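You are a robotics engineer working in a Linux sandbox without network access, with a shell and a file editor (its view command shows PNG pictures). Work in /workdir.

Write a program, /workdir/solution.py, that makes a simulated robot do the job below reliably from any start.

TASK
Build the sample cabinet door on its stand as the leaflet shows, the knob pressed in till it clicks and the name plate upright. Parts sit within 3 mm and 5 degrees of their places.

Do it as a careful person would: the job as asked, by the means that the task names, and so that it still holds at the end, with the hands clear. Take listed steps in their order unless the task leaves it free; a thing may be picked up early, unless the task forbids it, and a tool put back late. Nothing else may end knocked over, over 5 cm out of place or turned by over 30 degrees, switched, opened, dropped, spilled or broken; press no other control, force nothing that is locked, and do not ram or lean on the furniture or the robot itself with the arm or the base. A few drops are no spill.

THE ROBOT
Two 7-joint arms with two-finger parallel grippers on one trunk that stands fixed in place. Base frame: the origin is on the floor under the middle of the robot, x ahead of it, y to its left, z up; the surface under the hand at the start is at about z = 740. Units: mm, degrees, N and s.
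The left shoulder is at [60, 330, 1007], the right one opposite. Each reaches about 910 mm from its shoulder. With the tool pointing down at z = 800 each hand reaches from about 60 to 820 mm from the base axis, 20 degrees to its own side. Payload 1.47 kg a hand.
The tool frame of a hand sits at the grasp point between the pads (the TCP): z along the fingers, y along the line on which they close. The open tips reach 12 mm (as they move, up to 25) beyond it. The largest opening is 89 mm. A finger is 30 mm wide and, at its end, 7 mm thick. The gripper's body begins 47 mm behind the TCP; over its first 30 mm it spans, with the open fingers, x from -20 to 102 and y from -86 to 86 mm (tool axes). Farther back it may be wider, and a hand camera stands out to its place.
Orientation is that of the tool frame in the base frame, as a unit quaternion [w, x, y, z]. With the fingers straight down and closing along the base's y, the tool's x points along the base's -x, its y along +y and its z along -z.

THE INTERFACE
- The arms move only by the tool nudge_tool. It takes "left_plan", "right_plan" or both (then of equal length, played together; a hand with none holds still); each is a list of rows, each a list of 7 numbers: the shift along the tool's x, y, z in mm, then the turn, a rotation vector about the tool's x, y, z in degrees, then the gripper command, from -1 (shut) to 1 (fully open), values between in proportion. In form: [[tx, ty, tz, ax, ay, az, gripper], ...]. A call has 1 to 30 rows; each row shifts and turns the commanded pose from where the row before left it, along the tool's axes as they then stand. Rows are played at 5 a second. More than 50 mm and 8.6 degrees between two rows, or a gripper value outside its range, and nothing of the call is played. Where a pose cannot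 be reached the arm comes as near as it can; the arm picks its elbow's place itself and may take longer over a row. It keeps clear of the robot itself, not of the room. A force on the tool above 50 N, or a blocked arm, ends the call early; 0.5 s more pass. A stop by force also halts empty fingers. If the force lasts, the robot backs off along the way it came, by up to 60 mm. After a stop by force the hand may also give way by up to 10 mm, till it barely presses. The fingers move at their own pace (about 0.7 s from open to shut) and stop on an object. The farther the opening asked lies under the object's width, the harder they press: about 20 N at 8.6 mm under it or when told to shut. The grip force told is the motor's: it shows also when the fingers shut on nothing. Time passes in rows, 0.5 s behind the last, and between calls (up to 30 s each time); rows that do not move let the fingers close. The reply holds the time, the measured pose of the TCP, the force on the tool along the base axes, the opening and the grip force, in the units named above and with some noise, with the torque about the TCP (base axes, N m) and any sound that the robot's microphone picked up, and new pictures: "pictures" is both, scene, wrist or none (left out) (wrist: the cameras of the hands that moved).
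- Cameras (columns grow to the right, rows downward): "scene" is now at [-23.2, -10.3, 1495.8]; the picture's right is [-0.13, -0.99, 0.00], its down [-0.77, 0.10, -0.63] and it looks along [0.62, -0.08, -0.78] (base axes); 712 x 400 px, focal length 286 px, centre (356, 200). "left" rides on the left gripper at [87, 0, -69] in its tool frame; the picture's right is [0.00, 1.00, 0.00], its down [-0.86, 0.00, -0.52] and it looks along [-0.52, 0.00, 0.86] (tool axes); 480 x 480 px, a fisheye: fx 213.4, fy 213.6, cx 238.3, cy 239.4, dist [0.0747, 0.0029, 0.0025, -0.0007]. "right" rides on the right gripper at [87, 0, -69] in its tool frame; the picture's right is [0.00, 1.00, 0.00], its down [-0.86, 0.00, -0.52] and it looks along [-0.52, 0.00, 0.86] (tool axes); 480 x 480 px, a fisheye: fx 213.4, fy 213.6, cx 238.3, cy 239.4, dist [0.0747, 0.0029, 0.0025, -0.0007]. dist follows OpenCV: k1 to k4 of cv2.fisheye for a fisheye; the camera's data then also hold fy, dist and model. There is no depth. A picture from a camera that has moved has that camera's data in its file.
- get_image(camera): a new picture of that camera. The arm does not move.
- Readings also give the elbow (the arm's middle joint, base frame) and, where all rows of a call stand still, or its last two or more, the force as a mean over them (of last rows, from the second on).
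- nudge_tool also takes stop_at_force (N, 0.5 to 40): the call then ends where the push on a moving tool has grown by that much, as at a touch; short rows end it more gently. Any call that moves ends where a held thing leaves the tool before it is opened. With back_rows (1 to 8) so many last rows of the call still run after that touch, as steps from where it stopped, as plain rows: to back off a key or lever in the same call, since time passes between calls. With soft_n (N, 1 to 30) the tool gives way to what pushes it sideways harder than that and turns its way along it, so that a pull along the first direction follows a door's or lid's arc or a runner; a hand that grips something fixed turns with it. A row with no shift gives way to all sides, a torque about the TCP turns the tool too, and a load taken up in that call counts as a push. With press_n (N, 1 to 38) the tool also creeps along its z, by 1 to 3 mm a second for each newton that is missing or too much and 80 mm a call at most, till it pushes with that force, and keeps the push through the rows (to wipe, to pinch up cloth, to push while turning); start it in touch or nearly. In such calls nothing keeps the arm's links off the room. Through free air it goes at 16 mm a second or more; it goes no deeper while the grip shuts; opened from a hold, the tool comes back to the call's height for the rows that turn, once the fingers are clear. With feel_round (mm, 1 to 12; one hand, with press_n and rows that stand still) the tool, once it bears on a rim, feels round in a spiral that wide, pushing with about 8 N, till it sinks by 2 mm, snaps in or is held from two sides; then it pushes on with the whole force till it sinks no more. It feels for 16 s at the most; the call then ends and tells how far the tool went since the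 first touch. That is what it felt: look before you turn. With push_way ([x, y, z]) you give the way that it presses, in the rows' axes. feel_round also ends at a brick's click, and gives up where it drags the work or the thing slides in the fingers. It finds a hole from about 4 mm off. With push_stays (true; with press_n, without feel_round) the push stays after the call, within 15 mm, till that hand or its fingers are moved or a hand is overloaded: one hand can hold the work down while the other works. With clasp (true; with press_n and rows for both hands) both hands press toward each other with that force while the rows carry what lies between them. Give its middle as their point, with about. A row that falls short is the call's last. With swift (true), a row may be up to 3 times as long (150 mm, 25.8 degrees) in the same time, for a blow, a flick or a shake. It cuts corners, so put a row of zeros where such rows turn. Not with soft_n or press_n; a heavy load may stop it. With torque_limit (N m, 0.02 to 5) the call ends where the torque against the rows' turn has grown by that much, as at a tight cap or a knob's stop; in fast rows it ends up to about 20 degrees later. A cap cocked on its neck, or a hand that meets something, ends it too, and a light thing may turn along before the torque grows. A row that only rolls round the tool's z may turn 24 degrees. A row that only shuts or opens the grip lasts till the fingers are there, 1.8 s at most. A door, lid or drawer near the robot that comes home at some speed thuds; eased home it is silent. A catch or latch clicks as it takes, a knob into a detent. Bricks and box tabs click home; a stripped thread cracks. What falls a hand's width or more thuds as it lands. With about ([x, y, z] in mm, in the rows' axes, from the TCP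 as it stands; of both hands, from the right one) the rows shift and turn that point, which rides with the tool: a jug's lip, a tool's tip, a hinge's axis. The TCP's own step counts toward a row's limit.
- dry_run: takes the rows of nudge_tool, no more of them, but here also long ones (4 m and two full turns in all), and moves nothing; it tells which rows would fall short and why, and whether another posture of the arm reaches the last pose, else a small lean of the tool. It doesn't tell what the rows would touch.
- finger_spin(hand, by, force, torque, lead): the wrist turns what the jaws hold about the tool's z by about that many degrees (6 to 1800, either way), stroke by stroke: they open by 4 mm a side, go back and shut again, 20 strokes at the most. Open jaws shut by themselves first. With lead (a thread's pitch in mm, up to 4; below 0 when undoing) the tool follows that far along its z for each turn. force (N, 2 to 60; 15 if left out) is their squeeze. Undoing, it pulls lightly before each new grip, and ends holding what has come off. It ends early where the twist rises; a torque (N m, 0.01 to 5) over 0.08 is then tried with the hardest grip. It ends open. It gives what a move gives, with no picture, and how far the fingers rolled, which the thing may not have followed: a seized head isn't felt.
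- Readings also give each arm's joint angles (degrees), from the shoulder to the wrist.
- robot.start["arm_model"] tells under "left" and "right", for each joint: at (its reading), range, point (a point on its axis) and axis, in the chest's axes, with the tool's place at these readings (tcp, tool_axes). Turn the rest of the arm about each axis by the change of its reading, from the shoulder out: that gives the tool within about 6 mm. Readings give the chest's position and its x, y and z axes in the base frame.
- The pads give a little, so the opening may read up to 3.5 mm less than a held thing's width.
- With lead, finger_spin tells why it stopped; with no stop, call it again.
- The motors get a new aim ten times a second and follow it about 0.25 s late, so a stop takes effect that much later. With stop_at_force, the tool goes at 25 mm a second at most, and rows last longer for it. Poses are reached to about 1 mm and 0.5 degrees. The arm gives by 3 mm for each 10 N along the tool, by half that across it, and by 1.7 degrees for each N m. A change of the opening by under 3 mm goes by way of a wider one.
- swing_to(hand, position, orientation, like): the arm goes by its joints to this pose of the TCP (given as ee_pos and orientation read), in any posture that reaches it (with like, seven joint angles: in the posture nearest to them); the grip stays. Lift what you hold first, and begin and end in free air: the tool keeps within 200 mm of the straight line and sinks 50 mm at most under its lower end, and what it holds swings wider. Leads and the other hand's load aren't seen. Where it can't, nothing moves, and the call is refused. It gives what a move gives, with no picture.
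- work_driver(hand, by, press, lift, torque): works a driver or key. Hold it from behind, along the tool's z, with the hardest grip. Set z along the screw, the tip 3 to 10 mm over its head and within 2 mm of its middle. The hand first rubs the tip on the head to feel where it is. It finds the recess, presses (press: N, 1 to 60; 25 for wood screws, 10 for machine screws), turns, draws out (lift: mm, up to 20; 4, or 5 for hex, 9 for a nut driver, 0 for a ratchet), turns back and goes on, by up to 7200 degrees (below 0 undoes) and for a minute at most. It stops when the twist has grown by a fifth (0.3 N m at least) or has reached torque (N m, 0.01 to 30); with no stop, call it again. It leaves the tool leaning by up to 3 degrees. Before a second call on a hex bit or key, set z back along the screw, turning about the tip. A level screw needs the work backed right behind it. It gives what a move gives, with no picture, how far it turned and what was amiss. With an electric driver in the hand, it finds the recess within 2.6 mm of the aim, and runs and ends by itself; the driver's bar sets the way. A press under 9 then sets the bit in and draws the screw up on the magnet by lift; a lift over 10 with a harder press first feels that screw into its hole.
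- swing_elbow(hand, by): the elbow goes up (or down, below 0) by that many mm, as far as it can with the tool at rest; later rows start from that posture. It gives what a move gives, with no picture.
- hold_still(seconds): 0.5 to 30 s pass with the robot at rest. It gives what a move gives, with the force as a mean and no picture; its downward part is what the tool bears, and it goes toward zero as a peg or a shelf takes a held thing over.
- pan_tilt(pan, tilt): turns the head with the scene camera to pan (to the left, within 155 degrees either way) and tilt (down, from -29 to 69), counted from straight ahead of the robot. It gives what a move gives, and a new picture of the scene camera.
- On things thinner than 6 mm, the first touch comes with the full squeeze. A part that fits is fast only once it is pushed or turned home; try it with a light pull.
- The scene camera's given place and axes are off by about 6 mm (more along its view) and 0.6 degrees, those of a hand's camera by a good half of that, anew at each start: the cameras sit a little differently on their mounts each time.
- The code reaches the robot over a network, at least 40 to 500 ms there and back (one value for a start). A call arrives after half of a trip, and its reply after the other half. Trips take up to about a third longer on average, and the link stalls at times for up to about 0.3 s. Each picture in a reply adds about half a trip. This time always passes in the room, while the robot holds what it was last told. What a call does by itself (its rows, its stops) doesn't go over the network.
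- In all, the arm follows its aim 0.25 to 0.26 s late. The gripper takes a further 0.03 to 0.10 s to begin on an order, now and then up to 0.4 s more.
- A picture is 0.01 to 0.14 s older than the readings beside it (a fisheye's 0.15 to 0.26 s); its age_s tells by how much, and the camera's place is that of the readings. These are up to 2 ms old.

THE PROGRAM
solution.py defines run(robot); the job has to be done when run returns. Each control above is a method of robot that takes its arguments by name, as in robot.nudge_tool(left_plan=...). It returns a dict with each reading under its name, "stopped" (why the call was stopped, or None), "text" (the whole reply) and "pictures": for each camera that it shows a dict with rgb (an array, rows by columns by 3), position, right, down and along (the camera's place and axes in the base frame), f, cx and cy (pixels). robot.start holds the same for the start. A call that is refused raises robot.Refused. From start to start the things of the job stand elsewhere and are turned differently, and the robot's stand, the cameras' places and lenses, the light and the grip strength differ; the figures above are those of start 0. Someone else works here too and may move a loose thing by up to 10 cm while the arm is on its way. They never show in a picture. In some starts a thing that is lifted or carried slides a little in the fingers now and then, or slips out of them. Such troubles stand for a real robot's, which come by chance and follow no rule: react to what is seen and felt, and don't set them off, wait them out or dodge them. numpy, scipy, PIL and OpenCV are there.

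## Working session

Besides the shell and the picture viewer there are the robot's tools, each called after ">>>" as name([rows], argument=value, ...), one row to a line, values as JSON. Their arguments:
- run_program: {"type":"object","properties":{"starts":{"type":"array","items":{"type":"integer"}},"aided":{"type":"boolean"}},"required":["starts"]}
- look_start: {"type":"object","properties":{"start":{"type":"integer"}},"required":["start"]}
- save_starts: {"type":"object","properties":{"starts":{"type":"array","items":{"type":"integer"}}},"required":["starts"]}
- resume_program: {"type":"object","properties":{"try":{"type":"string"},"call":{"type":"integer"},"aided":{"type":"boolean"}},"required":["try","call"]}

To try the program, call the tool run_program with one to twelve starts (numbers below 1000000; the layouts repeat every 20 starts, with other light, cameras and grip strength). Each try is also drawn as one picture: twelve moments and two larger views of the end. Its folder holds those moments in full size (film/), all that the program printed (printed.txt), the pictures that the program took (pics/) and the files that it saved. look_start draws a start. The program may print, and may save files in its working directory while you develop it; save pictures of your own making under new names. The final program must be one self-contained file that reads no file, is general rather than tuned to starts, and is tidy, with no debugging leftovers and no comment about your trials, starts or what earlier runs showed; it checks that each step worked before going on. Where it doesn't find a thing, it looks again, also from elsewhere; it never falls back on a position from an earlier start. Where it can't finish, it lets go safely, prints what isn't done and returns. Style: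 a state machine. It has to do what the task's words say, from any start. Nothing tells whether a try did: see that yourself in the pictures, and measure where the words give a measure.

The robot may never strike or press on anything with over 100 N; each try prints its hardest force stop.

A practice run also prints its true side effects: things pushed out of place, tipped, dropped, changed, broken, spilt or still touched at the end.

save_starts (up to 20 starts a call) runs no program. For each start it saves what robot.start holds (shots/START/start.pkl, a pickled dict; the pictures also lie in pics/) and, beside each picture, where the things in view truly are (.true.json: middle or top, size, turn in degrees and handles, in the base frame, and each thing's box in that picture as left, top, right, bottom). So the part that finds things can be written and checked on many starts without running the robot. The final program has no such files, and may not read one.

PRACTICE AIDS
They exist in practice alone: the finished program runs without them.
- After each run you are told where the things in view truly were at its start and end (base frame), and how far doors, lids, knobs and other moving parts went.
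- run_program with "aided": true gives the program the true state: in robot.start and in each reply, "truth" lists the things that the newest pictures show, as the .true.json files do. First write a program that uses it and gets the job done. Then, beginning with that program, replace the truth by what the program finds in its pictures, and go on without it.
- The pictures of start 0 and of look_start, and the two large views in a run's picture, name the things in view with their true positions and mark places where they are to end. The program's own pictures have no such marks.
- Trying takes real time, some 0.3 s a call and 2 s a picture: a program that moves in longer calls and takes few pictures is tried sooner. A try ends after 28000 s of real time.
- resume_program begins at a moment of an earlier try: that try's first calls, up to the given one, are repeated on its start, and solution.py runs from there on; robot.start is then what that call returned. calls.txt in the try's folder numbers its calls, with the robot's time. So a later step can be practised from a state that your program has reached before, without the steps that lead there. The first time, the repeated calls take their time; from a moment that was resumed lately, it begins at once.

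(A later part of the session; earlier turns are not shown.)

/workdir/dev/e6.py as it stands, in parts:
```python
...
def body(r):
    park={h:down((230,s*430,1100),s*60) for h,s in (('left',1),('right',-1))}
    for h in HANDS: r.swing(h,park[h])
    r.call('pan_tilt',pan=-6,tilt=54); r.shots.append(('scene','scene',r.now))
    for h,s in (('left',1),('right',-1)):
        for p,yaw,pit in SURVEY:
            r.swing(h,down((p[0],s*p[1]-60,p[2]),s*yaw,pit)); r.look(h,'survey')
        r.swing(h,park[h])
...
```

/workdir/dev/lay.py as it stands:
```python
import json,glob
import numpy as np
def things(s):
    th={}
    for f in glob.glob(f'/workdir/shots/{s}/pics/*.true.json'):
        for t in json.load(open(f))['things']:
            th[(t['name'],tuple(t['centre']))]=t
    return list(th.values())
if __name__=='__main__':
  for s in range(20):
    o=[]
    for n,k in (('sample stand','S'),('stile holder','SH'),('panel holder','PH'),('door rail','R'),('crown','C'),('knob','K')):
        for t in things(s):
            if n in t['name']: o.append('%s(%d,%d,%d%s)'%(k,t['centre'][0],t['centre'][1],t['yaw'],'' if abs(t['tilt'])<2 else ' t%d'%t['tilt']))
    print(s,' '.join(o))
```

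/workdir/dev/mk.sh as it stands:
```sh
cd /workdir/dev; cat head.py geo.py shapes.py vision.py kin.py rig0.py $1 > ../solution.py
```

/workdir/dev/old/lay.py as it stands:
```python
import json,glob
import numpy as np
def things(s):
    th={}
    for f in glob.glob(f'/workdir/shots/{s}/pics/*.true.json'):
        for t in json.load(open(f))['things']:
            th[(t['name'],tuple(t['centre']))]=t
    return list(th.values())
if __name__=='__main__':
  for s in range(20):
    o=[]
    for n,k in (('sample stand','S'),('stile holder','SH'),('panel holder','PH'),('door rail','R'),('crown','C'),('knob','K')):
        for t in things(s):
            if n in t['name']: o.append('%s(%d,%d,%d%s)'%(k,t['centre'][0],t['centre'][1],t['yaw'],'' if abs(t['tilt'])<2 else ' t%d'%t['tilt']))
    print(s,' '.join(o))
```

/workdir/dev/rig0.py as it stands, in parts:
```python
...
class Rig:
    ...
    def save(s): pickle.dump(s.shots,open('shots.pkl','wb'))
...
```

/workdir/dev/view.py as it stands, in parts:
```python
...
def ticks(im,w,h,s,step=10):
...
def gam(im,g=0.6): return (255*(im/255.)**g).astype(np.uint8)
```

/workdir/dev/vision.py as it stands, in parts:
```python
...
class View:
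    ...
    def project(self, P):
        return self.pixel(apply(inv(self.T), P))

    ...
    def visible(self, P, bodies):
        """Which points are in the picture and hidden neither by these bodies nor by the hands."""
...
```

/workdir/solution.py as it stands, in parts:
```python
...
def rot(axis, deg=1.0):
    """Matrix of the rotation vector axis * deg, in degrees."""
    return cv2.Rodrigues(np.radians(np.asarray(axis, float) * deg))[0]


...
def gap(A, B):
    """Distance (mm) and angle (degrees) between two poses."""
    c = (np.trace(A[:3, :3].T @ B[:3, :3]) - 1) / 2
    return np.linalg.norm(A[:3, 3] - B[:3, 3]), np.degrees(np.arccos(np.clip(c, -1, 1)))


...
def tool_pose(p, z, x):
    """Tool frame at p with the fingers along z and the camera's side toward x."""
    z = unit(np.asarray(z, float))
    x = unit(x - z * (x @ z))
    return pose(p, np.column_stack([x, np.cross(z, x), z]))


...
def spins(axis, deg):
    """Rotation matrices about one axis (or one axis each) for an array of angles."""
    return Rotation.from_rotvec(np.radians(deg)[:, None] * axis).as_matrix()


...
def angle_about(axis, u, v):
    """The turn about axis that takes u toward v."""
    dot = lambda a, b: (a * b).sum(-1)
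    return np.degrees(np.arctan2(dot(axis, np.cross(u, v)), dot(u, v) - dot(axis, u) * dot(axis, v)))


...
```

View /workdir/v.png

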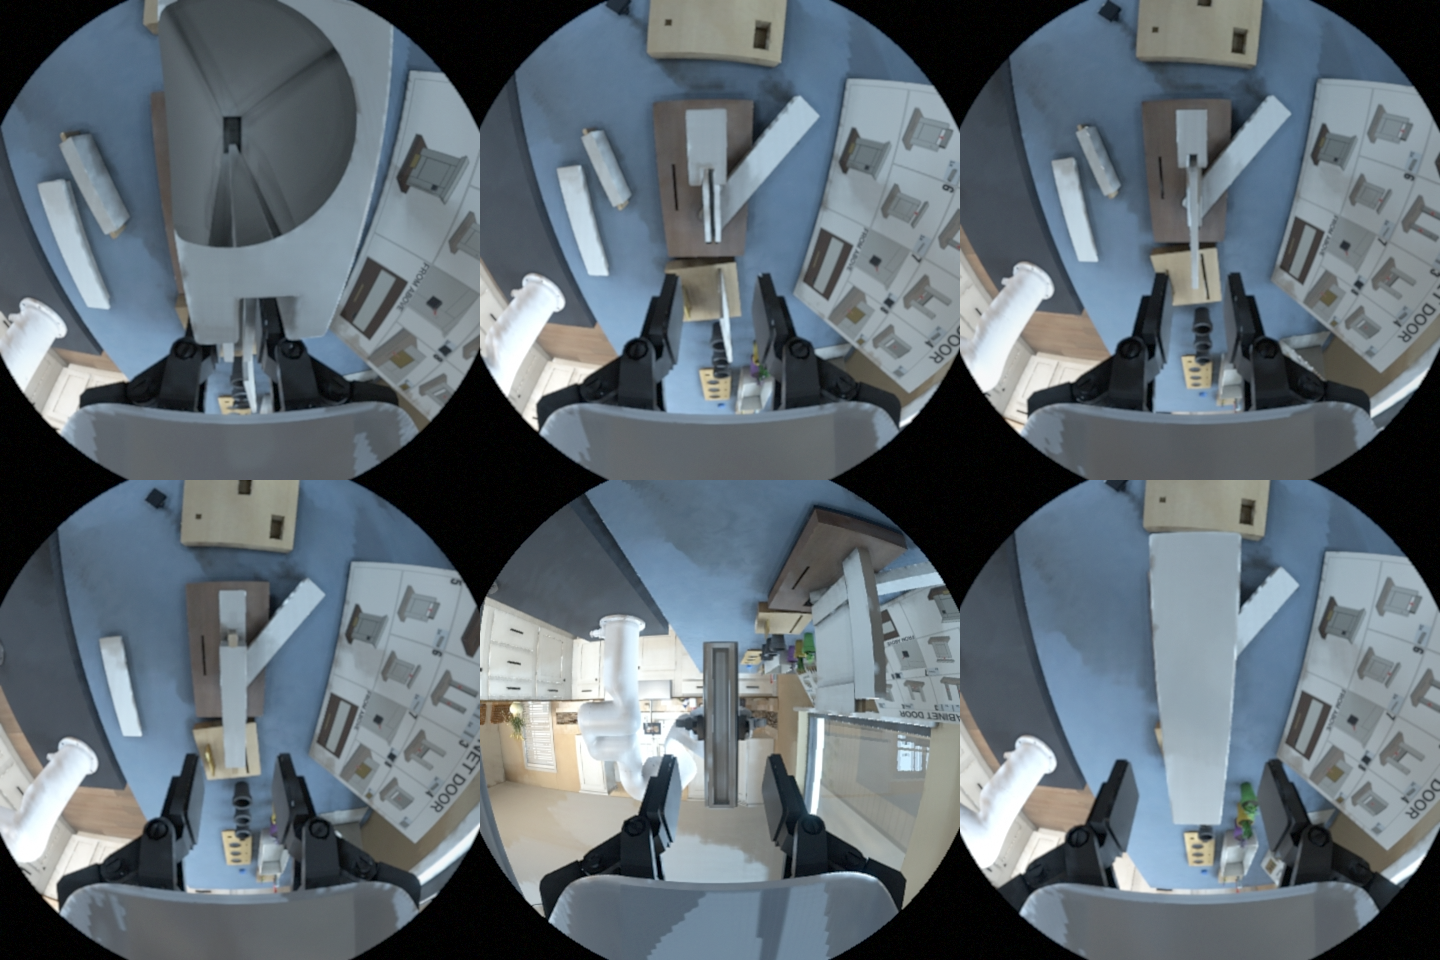

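```bash
cd /workdir/dev
cat > head.py <<'E'
"""Builds the sample cabinet door on its stand.

The program keeps a model of the bench made of boxes. It finds the things in pictures,
plans every grasp and arm motion against that model, looks again before each grasp and
each joint, and makes the joints by touch.
"""
from collections import namedtuple

import cv2
import numpy as np
from scipy import ndimage
from scipy.sparse.csgraph import dijkstra
from scipy.spatial.transform import Rotation


E
cat > geo.py <<'E'
# ---------------------------------------------------------------- geometry

X, Y, Z = np.eye(3)


def vec(*a):
    return np.array(a, float)


def norm(v):
    return np.linalg.norm(v, axis=-1)


def unit(v):
    return v / (norm(v)[..., None] + 1e-12)


def rot(axis, deg=1.0):
    """Matrix of the rotation vector axis * deg, in degrees."""
    return cv2.Rodrigues(np.radians(np.asarray(axis, float) * deg))[0]


def rotvec(R):
    return Rotation.from_matrix(R).as_rotvec(degrees=True)


def spins(axis, deg):
    """Rotation matrices about one axis (or one axis each) for an array of angles."""
    return Rotation.from_rotvec(np.radians(deg)[:, None] * axis).as_matrix()


def turned(R, v):
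    return (R @ v[..., None])[..., 0]


def back(R):
    return np.swapaxes(R, -1, -2)


def angle_about(axis, u, v):
    """The turn about axis that takes u toward v."""
    across = (u * v).sum(-1) - (axis * u).sum(-1) * (axis * v).sum(-1)
    return np.degrees(np.arctan2((axis * np.cross(u, v)).sum(-1), across))


def pose(p=(0, 0, 0), R=None):
    T = np.eye(4)
    T[:3, 3] = p
    if R is not None:
        T[:3, :3] = R
    return T


def inv(T):
    return pose(-T[:3, :3].T @ T[:3, 3], T[:3, :3].T)


def apply(T, P):
    return P @ T[:3, :3].T + T[:3, 3]


def shifted(T, d):
    return pose(T[:3, 3] + d, T[:3, :3])


def pivot(point, axis, deg):
    """The motion that turns about an axis through a point."""
    R = rot(axis, deg)
    return pose(point - R @ point, R)


def flat_pose(x, y, z, yaw):
    return pose((x, y, z), rot(Z, yaw))


def yaw_of(T):
    return np.degrees(np.arctan2(T[1, 0], T[0, 0]))


def gap(A, B):
    """Distance (mm) and angle (degrees) between two poses."""
    c = (np.trace(A[:3, :3].T @ B[:3, :3]) - 1) / 2
    return norm(A[:3, 3] - B[:3, 3]), np.degrees(np.arccos(np.clip(c, -1, 1)))


def blend(A, B, t):
    turn = rotvec(A[:3, :3].T @ B[:3, :3])
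    return pose(A[:3, 3] + t * (B[:3, 3] - A[:3, 3]), A[:3, :3] @ rot(turn, t))


def sweep(T, d, step=8.0):
    """The poses that T passes through on a shift by d."""
    return np.array([shifted(T, d * t) for t in np.linspace(0, 1, int(norm(d) / step) + 2)])


def tool_pose(p, z, x):
    """Tool frame at p with the fingers along z and the camera's side toward x."""
    z = unit(np.asarray(z, float))
    x = unit(x - z * (x @ z))
    return pose(p, np.column_stack([x, np.cross(z, x), z]))


def downward(p, yaw, lean=0.0):
    """Tool pose with the fingers down; at yaw 0 the camera is on the robot's side."""
    return pose(p, rot(Z, yaw) @ rot(Y, 180 - lean))


def box(x0, x1, y0, y1, z0, z1):
    return np.array([[x0, y0, z0], [x1, y1, z1]], float)


def centred(sx, sy, z0, z1, x=0.0, y=0.0):
    return box(x - sx / 2, x + sx / 2, y - sy / 2, y + sy / 2, z0, z1)


def corners(b):
    return np.array([[b[i, 0], b[j, 1], b[k, 2]] for i in (0, 1) for j in (0, 1) for k in (0, 1)])


def solids(T, boxes):
    """Boxes at each of these poses, as rows: middle, three axes, half sizes."""
    T, boxes = np.reshape(T, (-1, 1, 4, 4)), np.reshape(boxes, (-1, 2, 3))
    out = np.empty((len(T), len(boxes), 5, 3))
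    out[:, :, 0] = turned(T[..., :3, :3], boxes.mean(1)) + T[..., :3, 3]
    out[:, :, 1:4] = back(T[..., :3, :3])
    out[:, :, 4] = (boxes[:, 1] - boxes[:, 0]) / 2
    return out


def clearance(A, B, enough=40.0):
    """For each set of solids in A, its least gap from the solids B (by separating axes)."""
    least, each, A = np.full(len(A), enough), A.shape[1], A.reshape(-1, 5, 3)
    d = A[:, None, 0] - B[None, :, 0]
    outside = np.maximum(np.abs(np.einsum('abk,bik->abi', d, B[:, 1:4], optimize=True)) - B[:, 4], 0)
    i, j = np.nonzero(norm(outside) - norm(A[:, 4])[:, None] < enough)
    a, b = A[i], B[j]
    mixed = np.cross(a[:, 1:4, None], b[:, None, 1:4]).reshape(-1, 9, 3)
    axes = np.hstack([a[:, 1:4], b[:, 1:4], unit(mixed + 1e-6 * a[:, 1:2])])
    extent = sum((np.abs(axes @ back(s[:, 1:4])) * s[:, 4:]).sum(2) for s in (a, b))
    np.minimum.at(least, i // each, (np.abs(turned(axes, d[i, j])) - extent).max(1))
    return least


def unhidden(eye, P, blocks):
    """Which points can be seen from the eye past these solids."""
    clear = np.ones(len(P), bool)
    for s in blocks:
        origin, D = s[1:4] @ (eye - s[0]), (P - eye) @ s[1:4].T + 1e-9
        t0, t1 = (-s[4] - origin) / D, (s[4] - origin) / D
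        near, far = np.minimum(t0, t1).max(1), np.maximum(t0, t1).min(1)
        clear &= (near > far) | (far < 0) | (near > 1)
    return clear


E
cat > kin.py <<'E'
# ---------------------------------------------------------------- hand and arm

HANDS = ('left', 'right')
WIDEST = 89.0
HAND_BOXES = [box(-22, 30, -53, 53, -80, -47), box(-38, 38, -56, 56, -160, -77), box(20, 108, -22, 22, -105, -47),
              box(20, 80, -12, 12, -135, -100), box(-42, 42, -42, 42, -195, -160)]


def tip_reach(opening):
    """How far the finger tips reach beyond the TCP."""
    return np.sqrt(55.0 ** 2 - (opening / 2 - 8.9) ** 2) - 30.0


def finger_boxes(opening):
    """Pads, ribs and links of both fingers, in the tool frame."""
    w, t = opening / 2, tip_reach(opening)
    one = [box(-15, 15, w, w + 7, t - 38, t), box(-8, 8, w, w + 15, t - 38, t - 14),
           box(-20, 20, w + 1, w + 23, t - 52, t - 33), box(-20, 20, w * 0.7, w + 42, -60, t - 46)]
    return one + [np.sort(b * (1, -1, 1), axis=0) for b in one]


def hand_boxes(opening):
    return finger_boxes(opening) + HAND_BOXES


class Chain:
    """One arm's joints and links. Its model is kept as it stands with all joints at zero."""

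    def __init__(self, model, chest):
        self.limits = np.array(model['range'], float)
        M, points, axes = chest, [], []
        for at, point, axis in zip(model['at'], np.array(model['point']), unit(np.array(model['axis']))):
            points.append(apply(M, point))
            axes.append(M[:3, :3] @ axis)
            M = M @ pivot(point, axis, -at)
        self.points, self.axes = np.array(points), np.array(axes)
        self.tool = M @ pose(model['tcp'], np.array(model['tool_axes']).T)
        self.side = np.sign(self.points[0, 1])
        shoulder, elbow, wrist = self.points[[0, 3, 4]]
        self.links = {2: [shoulder + box(-60, 60, -60, 60, -60, 230), elbow + box(-90, 60, -95, 95, -70, 60)],
                      3: [elbow + box(-130, 0, -70, 70, -20, 130), wrist + box(-50, 50, -50, 50, -220, -100)],
                      4: [wrist + box(-48, 48, -85, 85, -110, 45)],
                      5: [wrist + box(-120, 0, -48, 48, -65, 60)]}

    def forward(self, Q):
        """Tool poses and the links' solids for rows of joint angles."""
        Q = np.reshape(Q, (-1, 7))
        M, links = np.eye(4), []
        for k, (point, axis) in enumerate(zip(self.points, self.axes)):
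            step = np.tile(np.eye(4), (len(Q), 1, 1))
            step[:, :3, :3] = spins(axis, Q[:, k])
            step[:, :3, 3] = point - step[:, :3, :3] @ point
            M = M @ step
            if k in self.links:
                links.append(solids(M, self.links[k]))
        return M @ self.tool, np.hstack(links)

    def postures(self, T):
        """The joint angles that reach T, found by stepping through the last joint, and their costs."""
        a, (shoulder, elbow, wrist, flange) = self.axes, self.points[[0, 3, 4, 6]]
        G = T @ inv(self.tool)
        q7 = np.arange(-168.0, 169.0, 3.0)
        R7 = spins(a[6], -q7)
        W = apply(G, turned(R7, wrist - flange) + flange)
        upper, fore = elbow - shoulder, wrist - elbow
        lu, lf, reach = norm(upper), norm(fore), norm(W - shoulder)
        ok = (reach < lu + lf - 8) & (reach > 150)
        if not ok.any():
            return np.zeros((0, 7)), np.zeros(0)
        q7, Rw, W, reach = q7[ok], G[:3, :3] @ R7[ok], W[ok], reach[ok]
        bend = np.degrees(np.arccos((reach ** 2 - lu ** 2 - lf ** 2) / (2 * lu * lf)))
        q4 = (angle_about(a[3], fore, upper) + bend + 90) % 360 - 90
        R4 = spins(a[3], q4)
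        have, want = unit(upper + turned(R4, fore)), unit(W - shoulder)
        hinge = unit(np.cross(have, want))
        Ra = spins(hinge, angle_about(hinge, have, want))
        roll, pitch = turned(Ra @ R4, a[4]), turned(Rw, a[5])
        C = (roll * want).sum(1) * (pitch * want).sum(1)
        A, B = (roll * pitch).sum(1) - C, (np.cross(want, roll) * pitch).sum(1)
        ratio = -C / (np.hypot(A, B) + 1e-9)
        found = []
        for way in (1, -1):
            Rs = spins(want, np.degrees(np.arctan2(B, A) + way * np.arccos(np.clip(ratio, -1, 1)))) @ Ra
            M = back(Rs @ R4) @ Rw
            q5, q6 = angle_about(a[4], a[5], turned(M, a[5])), angle_about(a[5], turned(back(M), a[4]), a[4])
            lean = turned(Rs, a[2])
            for flip in (1, -1):
                q2 = flip * np.degrees(np.arccos(np.clip(lean @ a[2], -1, 1)))
                R2 = spins(a[1], q2)
                q1 = angle_about(a[0], turned(R2, a[2]), lean)
                q3 = angle_about(a[2], a[1], turned(back(spins(a[0], q1) @ R2) @ Rs, a[1]))
                rows = np.column_stack([q1, q2, q3, q4, q5, q6, q7, shoulder + turned(Rs, upper), reach])
                found.append(rows[np.abs(ratio) < 1])
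        found = np.vstack(found)
        room = np.minimum(found[:, :7] - self.limits[:, 0], self.limits[:, 1] - found[:, :7])
        ok = (room.min(1) > 6) & (found[:, 9] > shoulder[2] - 60)
        q, E, reach, room = found[ok, :7], found[ok, 7:10], found[ok, 10], room[ok]
        cost = (np.maximum(0, 1 - room / 35) ** 2).sum(1) * 3
        cost += ((shoulder[2] + lu - E[:, 2]) / 150) ** 2 + (np.maximum(0, 400 - self.side * E[:, 1]) / 150) ** 2
        cost += np.minimum((np.maximum(0, q[:, 1] + 25) / 25) ** 2, 2.0)
        cost += (np.maximum(0, reach - 600) / 30) ** 2 + (q[:, 4] / 90) ** 2 + (np.abs(q[:, 2]) > 120) * 2.0
        return q, cost


E
cat > shapes.py <<'E'
# ---------------------------------------------------------------- the kit

TABLE = 740.0

# Where a thing may be gripped: the point between the pads, the axis they close on, the
# width there, how far the tips go past that point, and how unwelcome that grip is.
Handle = namedtuple('Handle', 'point axis width beyond cost')


def outline(b, z):
    """The four edges of a box at height z."""
    c = [(b[0, 0], b[0, 1], z), (b[1, 0], b[0, 1], z), (b[1, 0], b[1, 1], z), (b[0, 0], b[1, 1], z)]
    return [(c[i], c[(i + 1) % 4]) for i in range(4)]


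def rim(sx, sy, z, x=0.0, y=0.0):
    return outline(centred(sx, sy, z, z, x, y), z)


def posts(b):
    """The four upright edges of a box."""
    return [(a, (a[0], a[1], b[1, 2])) for a, _ in outline(b, b[0, 2])]


def wire(b):
    return outline(b, b[0, 2]) + outline(b, b[1, 2]) + posts(b)


class Shape:
    """A thing in its own frame: its boxes, the edges that show in pictures, its handles and its symmetries."""

    def __init__(self, name, boxes, lines, handles=(), turns=(), step=3.0):
        self.name, self.boxes, self.lines = name, np.array(boxes), np.array(lines, float)
        self.handles, self.turns = handles, [np.eye(4), *turns]
        points, ways = [], []
        for a, b in self.lines:
            length = norm(b - a)
            n, inset = max(2, int(length / step)), min(0.3, 1.5 / length)
            points.append(a + np.linspace(inset, 1 - inset, n)[:, None] * (b - a))
            ways.append(np.tile((b - a) / length, (n, 1)))
        self.points, self.ways = np.vstack(points), np.vstack(ways)
        self.corners = np.vstack([corners(b) for b in self.boxes])
        self.middle = (self.corners.min(0) + self.corners.max(0)) / 2


def stile_shape(name, side, turns):
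    """side: -1 if the groove is at -x, which is the drilled stile."""
    b = centred(38, 19, 0, 212)
    lines = wire(b) + [((19 * side, y, 0), (19 * side, y, 212)) for y in (-3.2, 3.2)]
    handles = [Handle(vec(0, 0, z), axis, width, 12, cost + extra)
               for z, cost in ((187, 0), (150, 1), (106, 1), (25, 3)) for axis, width, extra in ((Y, 19, 0), (X, 38, 1.5))]
    return Shape(name, [b], lines, handles, turns)


HALF_TURN = pose(R=rot(Z, 180))
MORTISE, SLOT = 76.0, -42.0
STAND = Shape('stand', [centred(240, 130, 0, 32)],
              rim(240, 130, 32) + rim(70.4, 4.4, 32, 0, SLOT) + rim(38, 19, 32, -MORTISE, 10) + rim(38, 19, 32, MORTISE, 10))
PLAIN = stile_shape('plain stile', 1, [pivot(vec(0, 0, 106), X, 180)])
DRILLED = stile_shape('drilled stile', -1, [])
RAIL = Shape('rail', [centred(114, 19, 0, 38), centred(130, 6, 0, 29)], wire(centred(114, 19, 0, 38)),
             [Handle(vec(x, 0, 19), Y, 19, 3, abs(x) / 20) for x in (0, -25, 25)], [HALF_TURN])
PANEL = Shape('panel', [centred(130, 6, 0, 132)], wire(centred(130, 6, 0, 132)),
              [Handle(vec(x, 0, 117), Y, 6, 13, abs(x) / 20) for x in (0, -25, 25)], [HALF_TURN])
CROWN = Shape('crown', [centred(217, 45, 16, 23), centred(200, 28, 0, 16)], rim(217, 45, 23),
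              [Handle(vec(x, 0, 18), Y, 45, 11, abs(x) / 20) for x in (0, -35, 35)], [HALF_TURN])
PLATE = Shape('name plate', [centred(70, 4, 0, 50)], wire(centred(70, 4, 0, 50)), [Handle(vec(0, 0, 41), X, 70, 10, 0)])
KNOB = Shape('knob', [centred(26, 26, 28, 37), centred(15, 15, 10, 13), centred(7, 7, 0, 28)],
             wire(centred(26, 26, 28, 37)) + posts(centred(6.4, 6.4, 0, 10)),
             [Handle(vec(0, 0, 34), axis, 26, 8, 0) for axis in (X, Y)],
             [pose(R=rot(Z, a)) for a in (90, 180, 270)], step=1.5)
STILE_HOLDER = Shape('stile holder', [centred(130, 170, 0, 30)], rim(130, 170, 30))
PANEL_HOLDER = Shape('panel holder', [centred(148, 130, 0, 28)], rim(148, 130, 28))
LEAFLET = Shape('leaflet', [box(-212, 212, 0, 12, 0, 300)], [e for e in wire(box(-210, 210, 0, 0, 0, 297)) if e[0] != e[1]], step=6.0)

# One joint: the part, its seat in the stand's frame (x to the viewer's right, y to the back), the way
# it goes in, how far it goes from first contact, and how much of that it may slide by itself.
Step = namedtuple('Step', 'part seat way travel slide')

STEPS = [Step('plain stile', pose((-MORTISE, 10, 10)), -Z, 22, 0),
         Step('drilled stile', pose((MORTISE, 10, 10)), -Z, 22, 0),
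         Step('lower rail', pose((0, 10, 32)), -Z, 190, 130),
         Step('panel', pose((0, 10, 61)), -Z, 161, 0),
         Step('upper rail', pose((0, 10, 222), rot(X, 180)), -Z, 38, 0),
         Step('crown', pose((0, 10, 214)), -Z, 8, 0),
         Step('knob', pose((MORTISE + 4.5, 10.5, 177.5), rot(X, 90)), Y, 10, 0),
         Step('name plate', pose((0, SLOT, 10)), -Z, 22, 0)]


class Body:
    """A shape at a pose: in the base frame, or in the frame of the hand that holds it."""

    def __init__(self, shape, T, hand=None):
        self.shape, self.T, self.hand = shape, T, hand
        self.support, self.seen = 0.0, 0.0

    def placed(self, tools):
        return tools[self.hand] @ self.T if self.hand else self.T

    def solids(self, tools):
        return solids(self.placed(tools), self.shape.boxes)[0]


E
cat > plan.py <<'E'
# ---------------------------------------------------------------- planning

FIXTURES = solids(np.eye(4), [box(100, 1200, -1500, 1500, TABLE - 100, TABLE), box(-300, 90, -200, 200, 0, 1600)])[0]
BACK_OFF, LIFT, HOVER = 60.0, 45.0, 25.0

# A way to hold a part: the tool's pose in the part's frame and the width between the pads.
Grasp = namedtuple('Grasp', 'hand G width cost')
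# A stretch of straight moves: its cost, the posture to begin it in, and the tool's pose there.
Stretch = namedtuple('Stretch', 'cost q T')
# How a part gets to a goal: the grasp, the part's pose there, and how far short of it the hand lets go.
Delivery = namedtuple('Delivery', 'cost grasp goal short stretch')


def spread(width):
    """The opening with which the hand goes round a thing of this width."""
    return min(WIDEST, width + 26)


def slack(width):
    """The opening with which the hand lets go of a thing of this width."""
    return min(WIDEST, width + 14)


def grasps(shape):
    """Each hand on each handle, coming from every side, either way round."""
    for handle in shape.handles:
        first = -X if handle.axis[2] else -Z
        for angle in range(0, 360, 15):
            z = rot(handle.axis, angle) @ first
            tcp = handle.point + z * (handle.beyond - tip_reach(handle.width))
            for side in (1, -1):
                for hand in HANDS:
                    yield Grasp(hand, tool_pose(tcp, z, side * np.cross(handle.axis, z)), handle.width, handle.cost)


def lean_cost(T):
    """Fingers that point down are liked best."""
    lean = np.degrees(np.arccos(np.clip(-T[2, 2], -1, 1)))
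    return lean / 25 if lean < 105 else np.inf


class Planner:
    """Finds grasps, postures and routes that keep hands, arms and loads clear of the bodies."""

    def __init__(self, chains, bodies):
        self.chains, self.bodies = chains, bodies
        self.random = np.random.default_rng(0)

    def obstacles(self, *without):
        """The table, the trunk and all that no hand holds."""
        return np.vstack([FIXTURES] + [b.solids({}) for b in self.bodies.values() if not b.hand and b not in without])

    def stretch(self, hand, poses, obstacles):
        """The best posture at the first pose from which the arm can pass through them all."""
        chain, later = self.chains[hand], None
        for T in poses[::-1]:
            Q, cost = chain.postures(T)
            if later is not None and len(Q):
                allowed = 25 + gap(T, later[2])[0] / 5
                change = np.abs(Q[:, None] - later[0]).max(2)
                cost = cost + np.where(change < allowed, later[1] + change / 40, np.inf).min(1)
            Q, cost = Q[np.isfinite(cost)], cost[np.isfinite(cost)]
            if not len(Q):
                return None
            room = clearance(chain.forward(Q)[1][:, 2:], obstacles)
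            if room.max() < 6:
                return None
            later = Q[room >= 6], (cost + (40 - room) / 20)[room >= 6], T
        best = later[1].argmin()
        return Stretch(later[1][best] / len(poses), later[0][best], poses[0])

    def pick(self, body, grasp):
        """The stretch that goes in to this grasp and lifts the body, if there is one."""
        T = body.T @ grasp.G
        if not np.isfinite(lean_cost(T)):
            return None
        everything, others = self.obstacles(), self.obstacles(body)
        way_in, way_up = sweep(T, -BACK_OFF * T[:3, 2]), sweep(T, LIFT * Z)
        room = clearance(solids(way_in, hand_boxes(spread(grasp.width))), everything).min()
        if room < 3:
            return None
        room = min(room, clearance(solids(way_up, hand_boxes(grasp.width)), others).min())
        found = room >= 3 and self.stretch(grasp.hand, [way_in[-1], T, way_up[-1]], everything)
        return found._replace(cost=found.cost + lean_cost(T) + max(0, 10 - room) / 4) if found else None

    def place(self, body, grasp, goal, way, travel, slide):
        """The delivery of a body, held so, to a goal that it enters along way."""
        T = goal @ grasp.G
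        if not np.isfinite(lean_cost(T)):
            return None
        obstacles, boxes = self.obstacles(body), hand_boxes(slack(grasp.width))
        way_in = sweep(T, -(travel + HOVER) * way, 4.0)[::-1]
        free = np.minimum.accumulate(clearance(solids(way_in, boxes), obstacles)) >= 3
        if not free[0]:
            return None
        end = way_in[free][-1]
        short = gap(end, T)[0]
        if short > slide + 0.01:
            return None
        way_out = sweep(end, -(BACK_OFF + max(0, travel - short - 60)) * T[:3, 2])
        room = clearance(solids(np.vstack([way_in[free], way_out]), boxes), obstacles).min()
        found = room >= 2.5 and self.stretch(grasp.hand, [way_in[0], end, way_out[-1]], obstacles)
        if not found:
            return None
        cost = found.cost + lean_cost(T) + (max(0, 10 - room) / 4 if not short else short / 30)
        return Delivery(cost, grasp, goal, short, found)

    def direct(self, body, goals, way, travel, slide, barred=()):
        """The best pick and delivery that one grasp serves. goals: (pose, cost)."""
        options = [(g.cost + extra + lean_cost(body.T @ g.G) + lean_cost(goal @ g.G), g, goal, extra)
                   for g in grasps(body.shape) for goal, extra in goals]
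        best, picks = (np.inf, None, None), {}
        for least, grasp, goal, extra in sorted(options, key=lambda o: o[0]):
            if least + 1.0 >= best[0]:
                break
            if any(grasp.hand == b.hand and gap(grasp.G, b.G)[1] < 20 for b in barred):
                continue
            if id(grasp) not in picks:
                picks[id(grasp)] = self.pick(body, grasp)
            pick = picks[id(grasp)]
            delivery = pick and self.place(body, grasp, goal, way, travel, slide)
            if delivery and grasp.cost + extra + pick.cost + delivery.cost < best[0]:
                best = grasp.cost + extra + pick.cost + delivery.cost, pick, delivery
        return best

    def route(self, hand, start, end, boxes, load, obstacles):
        """Postures that lead from start to end by straight joint moves, or None."""
        chain = self.chains[hand]

        def room(Q):
            tools, links = chain.forward(Q)
            parts = [links[:, 2:], solids(tools, boxes)] + ([solids(tools @ load.T, load.shape.boxes)] if load else [])
            return clearance(np.hstack(parts), obstacles, 25.0), tools[:, :3, 3]

        ends, places = room([start, end])

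        def free(Q):
            have, at = room(Q)
            need = np.minimum(ends - 1, 0.7 * ends) + 0.08 * norm(at[:, None] - places)
            return have >= np.minimum(need.min(1), 22)

        nodes, barred, passed = [start, end], set(), set()
        for noise in (0, 0, 0, 12, 25, 40):
            Q = np.array(nodes)
            length = np.abs((Q[:, None] - Q) * vec(1, 1, 1, 1, 0.6, 0.6, 0.4)).sum(2) + 25
            for i, j in barred:
                length[i, j] = length[j, i] = 0
            for _ in range(150):
                before = dijkstra(length, indices=1, return_predecessors=True)[1]
                if before[0] < 0:
                    break
                path = [0]
                while path[-1] != 1:
                    path.append(before[path[-1]])
                for i, j in set(zip(path, path[1:])) - passed:
                    if not free(np.linspace(Q[i], Q[j], int(np.abs(Q[i] - Q[j]).max() / 1.5) + 3)).all():
                        barred.add((i, j))
                        length[i, j] = length[j, i] = 0
                        break
                    passed.add((i, j))
                else:
                    return Q[path]
            more = self.waypoints(chain, start, end, noise)
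            nodes += list(more[free(more)])
        return None

    def waypoints(self, chain, start, end, noise):
        """Random postures above and beside the straight way from start to end."""
        found = []
        for t in np.clip(self.random.uniform(-0.4, 1.4, 24), 0, 1):
            q = start + t * (end - start)
            offset = self.random.normal(0, 70, 3) * self.random.uniform(0, 2) + Z * self.random.uniform(0, 200)
            Q, cost = chain.postures(shifted(chain.forward(q)[0][0], offset))
            if len(Q):
                q = Q[(np.abs(Q - q).max(1) + 3 * cost).argmin()]
            found.append(q + self.random.normal(0, 1, 7) * noise)
        return np.clip(found, chain.limits[:, 0] + 6, chain.limits[:, 1] - 6)


E
cat > dv.py <<'E'
import sys,glob,pickle,os,time
sys.path.insert(0,'/workdir/dev')
for _f in [f for f in ('head','geo','shapes','kin','plan','vision','find','rig','job') if os.path.exists('/workdir/dev/%s.py'%f)]:
    exec(compile(open('/workdir/dev/%s.py'%_f).read(),_f+'.py','exec'))
exec(open('/workdir/dev/truth.py').read())
from view import save,grid,ticks,gam
np.set_printoptions(precision=2,suppress=True,linewidth=160)
def qR(q): return Rotation.from_quat([*q[1:],q[0]]).as_matrix()
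def rect(v,o,u,w_,W,H,s,g=0.6):
    U,Vv=np.meshgrid((np.arange(int(W*s))+.5)/s-W/2,(np.arange(int(H*s))+.5)/s-H/2)
    P=np.array(o,float)+U[...,None]*np.array(u,float)+Vv[...,None]*np.array(w_,float)
    m=v.project(P).astype(np.float32)
    return ticks(gam(np.clip(cv2.remap(v.image,m,None,cv2.INTER_CUBIC),0,255),g),W,H,s,5 if W<=100 else 10)
def overlay(v,bodies,s=2,crop=None,g=0.7,others=()):
    im=gam(np.clip(cv2.resize(v.image,None,fx=s,fy=s,interpolation=cv2.INTER_CUBIC),0,255),g); allp=[]
    for b in bodies:
        P=apply(b.placed(v.tools),b.shape.points); ok=v.visible(P,list(bodies)+list(others))
        uv=(v.project(P[ok])+0.5)*s-0.5; allp.append(uv)
        for p in uv: cv2.circle(im,(int(round(p[0]*16)),int(round(p[1]*16))),12,(255,0,0),-1,cv2.LINE_AA,4)
    if crop:
        c=np.vstack(allp).mean(0).astype(int) if len(np.vstack(allp)) else np.array(im.shape[1::-1])//2
        x0=int(np.clip(c[0]-crop//2,0,im.shape[1]-crop)); y0=int(np.clip(c[1]-crop//2,0,im.shape[0]-crop)); im=im[y0:y0+crop,x0:x0+crop]
    return im
E
cat > truth.py <<'E'
def true_bodies(things):
    B={}; th={}
    for t in things:
        n=t['name']
        if n=='door rail': n='upper rail' if t['tilt']>90 else 'lower rail'
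        th[n]=t
    def at(t,shape,tilt=0):
        R=rot(Z,t['yaw'])@rot(X,tilt); return Body(shape,pose(vec(*t['centre'])-R@shape.middle,R))
    for n,k,sh in (('sample stand','stand',STAND),('stile holder','stile holder',STILE_HOLDER),('panel holder','panel holder',PANEL_HOLDER),('plain stile','plain stile',PLAIN),('drilled stile','drilled stile',DRILLED),
                   ('lower rail','lower rail',RAIL),('door panel','panel',PANEL),('crown moulding','crown',CROWN),('name plate','name plate',PLATE)):
        if n in th: B[k]=at(th[n],sh)
    if 'upper rail' in th: B['upper rail']=at(th['upper rail'],RAIL,180)
    if 'square knob' in th: B['knob']=at(th['square knob'],KNOB,th['square knob']['tilt'])
    if 'panel holder' not in B and 'panel' in B: B['panel holder']=Body(PANEL_HOLDER,B['panel'].T@pose((0,-35,-8)))
    if 'panel' not in B and 'panel holder' in B: B['panel']=Body(PANEL,B['panel holder'].T@pose((0,35,8)))
    if 'name plate' not in B and 'panel holder' in B: B['name plate']=Body(PLATE,B['panel holder'].T@pose((0,-40,8)))
    if 'stile holder' in B:
        B.setdefault('plain stile',Body(PLAIN,B['stile holder'].T@pose((33,58.4,8)))); B.setdefault('drilled stile',Body(DRILLED,B['stile holder'].T@pose((-33,5,8))))
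    if 'leaflet' in th:
        t=th['leaflet']; B['leaflet']=Body(LEAFLET,flat_pose(*t['centre'][:2],740,t['yaw'])@pose((0,-80,0),rot(X,-27)))
    return B
E
mv vision.py old/vision_a.py
cat > t2.py <<'E'
from dv import *
from lay import things
for s in map(int,sys.argv[1:]):
    d=pickle.load(open(f'/workdir/shots/{s}/start.pkl','rb'))
    chest=pose(d['chest position'],np.array(d['chest axes']).T); chains={h:Chain(d['arm_model'][h],chest) for h in HANDS}
    B=true_bodies(things(s))
    if 'stand' not in B: continue
    S=B['stand'].T
    B.setdefault('leaflet',Body(LEAFLET,flat_pose(max(760,S[0,3]+200),S[1,3]-50,740,-90)@pose((0,-80,0),rot(X,-27))))
    P=Planner(chains,B); out=[]
    for st in STEPS:
        if st.part not in B: out.append(st.part[:5]+' ?'); continue
        b=B[st.part]; t=time.time()
        c,pk,dl=P.direct(b,[(S@st.seat@u,0) for u in b.shape.turns],S[:3,:3]@st.way,st.travel,st.slide)
        if pk is None: out.append('%s NONE(%.0fs)'%(st.part[:5],time.time()-t)); b.T=S@st.seat; continue
        g=dl.grasp; t1=time.time()-t; t=time.time()
        up=P.stretch(g.hand,[shifted(b.T@g.G,LIFT*Z),b.T@g.G,pk.T],P.obstacles())
        r=P.route(g.hand,up.q,dl.stretch.q,hand_boxes(g.width),Body(b.shape,inv(g.G),g.hand),P.obstacles(b))
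        out.append('%s %s%d %.1f l%d/%d%s r%s(%.0f,%.0fs)'%(st.part[:5],g.hand[0],g.width,c,round(lean_cost(b.T@g.G)*25),round(lean_cost(dl.goal@g.G)*25),' s%d'%dl.short if dl.short else '',len(r) if r is not None else 'X',t1,time.time()-t))
        b.T=dl.goal
    print(s,' | '.join(out),flush=True)
E
export OMP_NUM_THREADS=1; (python3 t2.py 0 1 2 3 4 5 7 8 9 10 > a.txt &  python3 t2.py 11 12 13 14 15 16 17 18 19 > b.txt; wait); cat a.txt b.txt
```

```text
0 plain l19 5.3 l30/30 r2(2,0s) | drill r19 6.0 l15/15 r3(3,8s) | lower r19 4.9 l0/0 s107 r3(4,0s) | panel r6 2.2 l0/0 r3(1,1s) | upper r19 1.7 l0/0 r4(0,0s) | crown r45 2.3 l0/0 r4(1,0s) | knob NONE(1s) | name  r70 4.0 l15/15 r4(1,0s)
1 plain l19 3.1 l0/0 r3(1,1s) | drill l19 0.7 l0/0 r2(0,0s) | lower r19 7.0 l15/15 s91 r3(5,0s) | panel r6 3.4 l15/15 r3(1,0s) | upper l19 3.4 l0/0 r5(3,1s) | crown l45 4.9 l0/0 r3(1,6s) | knob l26 13.8 l75/15 rX(3,2s) | name  r70 6.7 l15/15 rX(1,13s)
2 plain l19 2.6 l0/0 r2(1,0s) | drill l19 5.6 l15/15 r4(2,1s) | lower r19 4.9 l0/0 s107 r3(4,0s) | panel r6 1.0 l0/0 r3(0,1s) | upper r19 1.0 l0/0 r3(0,0s) | crown r45 2.4 l0/0 r3(0,0s) | knob l26 10.1 l45/45 rX(5,4s) | name  r70 4.1 l15/15 r5(1,0s)
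3 plain l19 4.1 l15/15 r3(1,0s) | drill r19 5.7 l15/15 r3(3,0s) | lower r19 5.7 l15/15 s91 r3(6,0s) | panel r6 0.9 l0/0 r4(0,0s) | upper r19 0.8 l0/0 r4(0,0s) | crown r45 2.6 l0/0 r4(0,1s) | knob l26 10.7 l45/45 rX(6,2s) | name  r70 4.4 l15/15 r4(1,1s)
4 plain l19 5.2 l30/30 r3(3,0s) | drill r19 5.4 l15/15 r4(3,1s) | lower r19 6.7 l15/15 s91 r3(7,0s) | panel r6 0.9 l0/0 r3(0,0s) | upper r19 0.8 l0/0 r3(0,1s) | crown r45 2.5 l0/0 r4(1,1s) | knob r26 7.6 l30/60 r2(3,0s) | name  r70 4.0 l15/15 r4(1,0s)
5 plain r19 4.9 l0/0 rX(3,12s) | drill l19 3.2 l0/0 r3(1,7s) | lower r19 5.3 l0/0 s107 r3(5,0s) | panel r6 0.9 l0/0 r4(0,1s) | upper r19 0.9 l0/0 r3(1,0s) | crown r45 2.2 l0/0 r3(1,0s) | knob l26 11.1 l45/90 r5(3,1s) | name  r70 6.2 l15/15 r4(1,6s)
7 plain r19 7.9 l15/15 rX(3,12s) | drill l19 3.3 l0/0 r3(1,0s) | lower l19 7.5 l15/15 s91 r4(6,5s) | panel r6 1.2 l0/0 r3(0,0s) | upper r19 1.5 l0/0 r4(1,1s) | crown r45 2.4 l0/0 r3(1,0s) | knob l26 12.1 l60/90 r5(3,1s) | name  r70 7.1 l15/15 r4(1,4s)
8 plain l19 1.4 l0/0 r2(0,0s) | drill l19 4.7 l0/0 r3(2,10s) | lower r19 5.4 l15/15 s91 r3(4,0s) | panel r6 2.1 l15/15 r4(0,0s) | upper r19 2.3 l15/15 r4(2,0s) | crown r45 3.0 l0/0 r3(1,0s) | knob r26 13.2 l0/90 r6(1,4s) | name  r70 4.3 l15/15 r5(1,1s)
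9 plain r19 4.5 l15/15 r2(1,0s) | drill r19 5.3 l0/0 rX(2,12s) | lower r19 4.5 l0/0 s107 r4(3,0s) | panel r6 1.1 l0/0 r3(0,0s) | upper r19 1.1 l0/0 r5(0,0s) | crown r45 2.2 l0/0 r4(0,1s) | knob NONE(1s) | name  r70 4.4 l15/15 r4(1,1s)
10 plain l19 3.1 l15/15 r2(1,0s) | drill r19 4.3 l0/0 rX(2,9s) | lower r19 4.5 l0/0 s107 r3(2,0s) | panel r6 0.9 l0/0 r3(0,0s) | upper r19 2.3 l0/0 r4(2,0s) | crown r45 2.1 l0/0 r3(0,0s) | knob l26 9.1 l60/30 rX(5,17s) | name  r70 4.0 l15/15 r5(1,2s)
11 plain r19 5.3 l30/30 r2(2,0s) | drill r19 5.3 l30/30 r3(2,0s) | lower r19 6.5 l0/0 s107 r3(5,1s) | panel r6 0.9 l0/0 r4(0,1s) | upper r19 0.9 l0/0 r4(0,0s) | crown r45 2.1 l0/0 r3(0,1s) | knob r26 7.8 l2/15 r5(2,3s) | name  r70 4.1 l15/15 r4(1,0s)
12 plain r19 5.1 l0/0 r4(3,10s) | drill l19 3.2 l0/0 r4(1,1s) | lower r19 4.9 l0/0 s107 r4(5,1s) | panel r6 0.9 l0/0 r3(0,0s) | upper r19 0.8 l0/0 r4(1,1s) | crown r45 1.9 l0/0 r3(1,1s) | knob NONE(1s) | name  r70 5.1 l15/15 r4(1,1s)
13 plain l19 2.9 l15/15 r2(1,0s) | drill r19 4.1 l0/0 rX(2,11s) | lower r19 5.4 l0/0 s107 r4(6,1s) | panel r6 0.8 l0/0 r3(0,0s) | upper r19 1.0 l0/0 r4(0,0s) | crown r45 3.1 l0/0 r3(1,0s) | knob r26 12.7 l30/90 r4(2,4s) | name  r70 5.1 l15/15 r3(1,1s)
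14 plain l19 3.0 l15/15 r2(1,0s) | drill l19 5.6 l15/15 r3(2,7s) | lower r19 6.1 l15/15 s91 r4(5,0s) | panel r6 3.4 l15/15 r3(1,0s) | upper r19 3.2 l15/15 r4(2,0s) | crown r45 4.7 l0/0 r3(1,0s) | knob NONE(1s) | name  r70 4.4 l15/15 r4(1,1s)
15 plain r19 9.5 l30/30 r3(4,9s) | drill l38 5.8 l30/30 r4(3,1s) | lower r19 6.8 l15/15 s91 r4(2,1s) | panel r6 2.5 l15/15 r3(1,0s) | upper r19 5.8 l0/0 r4(2,0s) | crown r45 3.8 l0/0 r4(1,1s) | knob l26 4.8 l30/60 r2(4,0s) | name  r70 7.5 l15/15 r4(1,10s)
16 plain r19 5.3 l30/30 r2(2,0s) | drill r19 4.9 l0/0 rX(2,11s) | lower r19 4.7 l0/0 s107 r3(4,0s) | panel r6 1.1 l0/0 r3(0,0s) | upper r19 3.2 l0/0 r5(1,1s) | crown r45 1.8 l0/0 r3(0,1s) | knob NONE(1s) | name  r70 3.6 l15/15 r4(1,0s)
17 plain r19 4.6 l30/30 r2(2,0s) | drill r19 5.2 l30/30 r3(2,0s) | lower r19 4.6 l0/0 s107 r3(3,0s) | panel r6 1.1 l0/0 r3(0,1s) | upper r19 0.8 l0/0 r3(0,0s) | crown r45 1.8 l0/0 r3(0,0s) | knob r26 7.6 l30/60 r3(9,0s) | name  r70 3.8 l15/15 r4(1,1s)
18 plain r19 1.9 l0/0 r2(1,0s) | drill r19 2.9 l15/15 r3(1,0s) | lower NONE(1s) | panel r6 0.8 l0/0 r3(0,0s) | upper NONE(1s) | crown r45 2.9 l0/0 r4(1,1s) | knob r26 18.4 l30/90 r4(1,3s) | name  r70 4.3 l15/15 r5(1,1s)
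19 plain r19 3.5 l0/0 rX(2,12s) | drill l19 2.2 l0/0 r2(1,0s) | lower r19 4.6 l0/0 s107 r3(4,0s) | panel r6 1.0 l0/0 r3(0,0s) | upper r19 1.0 l0/0 r4(1,1s) | crown r45 2.5 l0/0 r3(1,0s) | knob l26 7.6 l2/15 r4(1,3s) | name  r70 5.6 l15/15 r5(1,1s)
```

```bash
cd /workdir/dev; cat > t3.py <<'E'
from dv import *
from lay import things
for s,k in ((10,1),(5,0),(9,1),(19,0)):
    d=pickle.load(open(f'/workdir/shots/{s}/start.pkl','rb'))
    chest=pose(d['chest position'],np.array(d['chest axes']).T); chains={h:Chain(d['arm_model'][h],chest) for h in HANDS}
    B=true_bodies(things(s)); S=B['stand'].T
    B.setdefault('leaflet',Body(LEAFLET,flat_pose(max(760,S[0,3]+200),S[1,3]-50,740,-90)@pose((0,-80,0),rot(X,-27))))
    P=Planner(chains,B)
    for st in STEPS[:k]: B[st.part].T=S@st.seat
    st=STEPS[k]; b=B[st.part]
    c,pk,dl=P.direct(b,[(S@st.seat@u,0) for u in b.shape.turns],S[:3,:3]@st.way,st.travel,st.slide); g=dl.grasp
    up=P.stretch(g.hand,[shifted(b.T@g.G,LIFT*Z),b.T@g.G,pk.T],P.obstacles())
    print(s,up.q,dl.stretch.q,up.T[:3,3],dl.stretch.T[:3,3],{n:B[n].T[:3,3] for n in ('plain stile','drilled stile')})
    Q=np.linspace(up.q,dl.stretch.q,12); T,L=chains[g.hand].forward(Q); ob=P.obstacles(b)
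    print(T[:,:3,3].T.round()); print(clearance(L[:,2:],ob),clearance(solids(T,hand_boxes(19)),ob),clearance(solids(T@inv(g.G),b.shape.boxes),ob),sep='\n')
E
python3 t3.py
```

```text
10 [ 18.81  40.41  46.82  66.43 -28.36  84.15 -21.  ] [ 91.73 -22.39 -65.69 119.76 -21.52  71.16 -51.  ] [491. 129. 993.] [ 473.67 -200.51  997.  ] {'plain stile': array([484.28, -48.88, 750.  ]), 'drilled stile': array([491., 129., 748.])}
[[ 491.  484.  483.  486.  490.  494.  497.  498.  498.  495.  488.  474.]
 [ 129.  117.   97.   71.   40.    5.  -34.  -74. -115. -151. -181. -201.]
 [ 993.  990.  998. 1014. 1036. 1059. 1078. 1089. 1087. 1071. 1040.  997.]]
[ 40.    40.    40.    20.26  -3.1  -10.75  -8.61   8.18  30.79  40.    40.    40.  ]
[40. 40. 40. 40. 40. 40. 40. 40. 40. 40. 40. 40.]
[23.02 18.95 29.06 40.   28.38 22.71 33.36 38.85 40.   40.   40.   25.  ]
5 [ 19.98  43.55  37.87  56.98 -25.07  86.5  -39.  ] [116.84 -19.18 -92.32 108.73 -20.23  71.59 111.  ] [558.  87. 993.] [ 528.35 -198.58  997.  ] {'plain stile': array([558.,  87., 748.]), 'drilled stile': array([505., 153., 748.])}
[[ 558.  544.  537.  533.  531.  530.  530.  532.  536.  540.  539.  528.]
 [  87.   87.   78.   61.   36.    5.  -33.  -74. -115. -152. -180. -199.]
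 [ 993. 1000. 1019. 1049. 1084. 1116. 1141. 1151. 1142. 1113. 1063.  997.]]
[ 40.    40.    40.    25.22  -0.49 -22.21 -26.12  -2.46  30.35  40.    40.    40.  ]
[35.03 33.17 40.   40.   40.   40.   40.   40.   40.   40.   40.   40.  ]
[23.   29.16 40.   40.   40.   40.   40.   40.   40.   40.   40.   25.  ]
9 [ 18.48  45.64  32.12  51.27 -22.36  88.01 -39.  ] [ 130.11  -20.05 -100.06  105.24  -20.75   72.27  126.  ] [607.  38. 993.] [ 529. -153.  997.] {'plain stile': array([ 529., -305.,  750.]), 'drilled stile': array([607.,  38., 748.])}
[[ 607.  585.  568.  555.  543.  534.  530.  530.  534.  540.  540.  529.]
 [  38.   52.   56.   49.   34.    9.  -24.  -60.  -95. -124. -143. -153.]
 [ 993. 1009. 1037. 1074. 1115. 1152. 1178. 1186. 1172. 1134. 1074.  997.]]
[ 40.    40.    40.    28.75  -6.92 -35.85 -34.25  -7.44  27.99  40.    40.    40.  ]
[40. 40. 40. 40. 40. 40. 40. 40. 40. 40. 40. 40.]
[22.99 38.42 40.   40.   40.   40.   40.   40.   40.   40.   40.   24.99]
19 [  6.28  35.03  58.53  81.05 -29.79  80.29 -33.  ] [118.17 -22.59 -87.81 109.78 -23.73  72.63 123.  ] [459. 104. 993.] [ 511.66 -166.58  997.  ] {'plain stile': array([459., 104., 748.]), 'drilled stile': array([398., 163., 748.])}
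[[ 459.  457.  461.  468.  476.  482.  488.  495.  502.  510.  515.  512.]
 [ 104.   93.   77.   57.   34.    6.  -25.  -60.  -95. -126. -150. -167.]
 [ 993.  977.  981. 1002. 1033. 1068. 1097. 1114. 1115. 1095. 1055.  997.]]
[ 40.    40.    37.04   9.85  -7.7  -16.53 -10.72   9.51  36.15  40.    40.    40.  ]
[32.9  30.19 34.5  40.   40.   40.   40.   40.   40.   40.   40.   40.  ]
[23.03  6.11 16.14 40.   40.   40.   40.   40.   40.   40.   40.   25.  ]
```

```bash
cd /workdir; ls runs/009_start2/film; python3 -c "
from PIL import Image
import glob
f=sorted(glob.glob('runs/009_start2/film/*'))
im=Image.open(f[3]); print(im.size); im.thumbnail((800,800)); im.save('v.png')"
```

```text
00_0s.png
01_17s.png
02_37s.png
03_56s.png
04_74s.png
05_92s.png
06_134s.png
07_160s.png
08_189s.png
09_227s.png
10_267s.png
11_310s.png
(640, 400)
```

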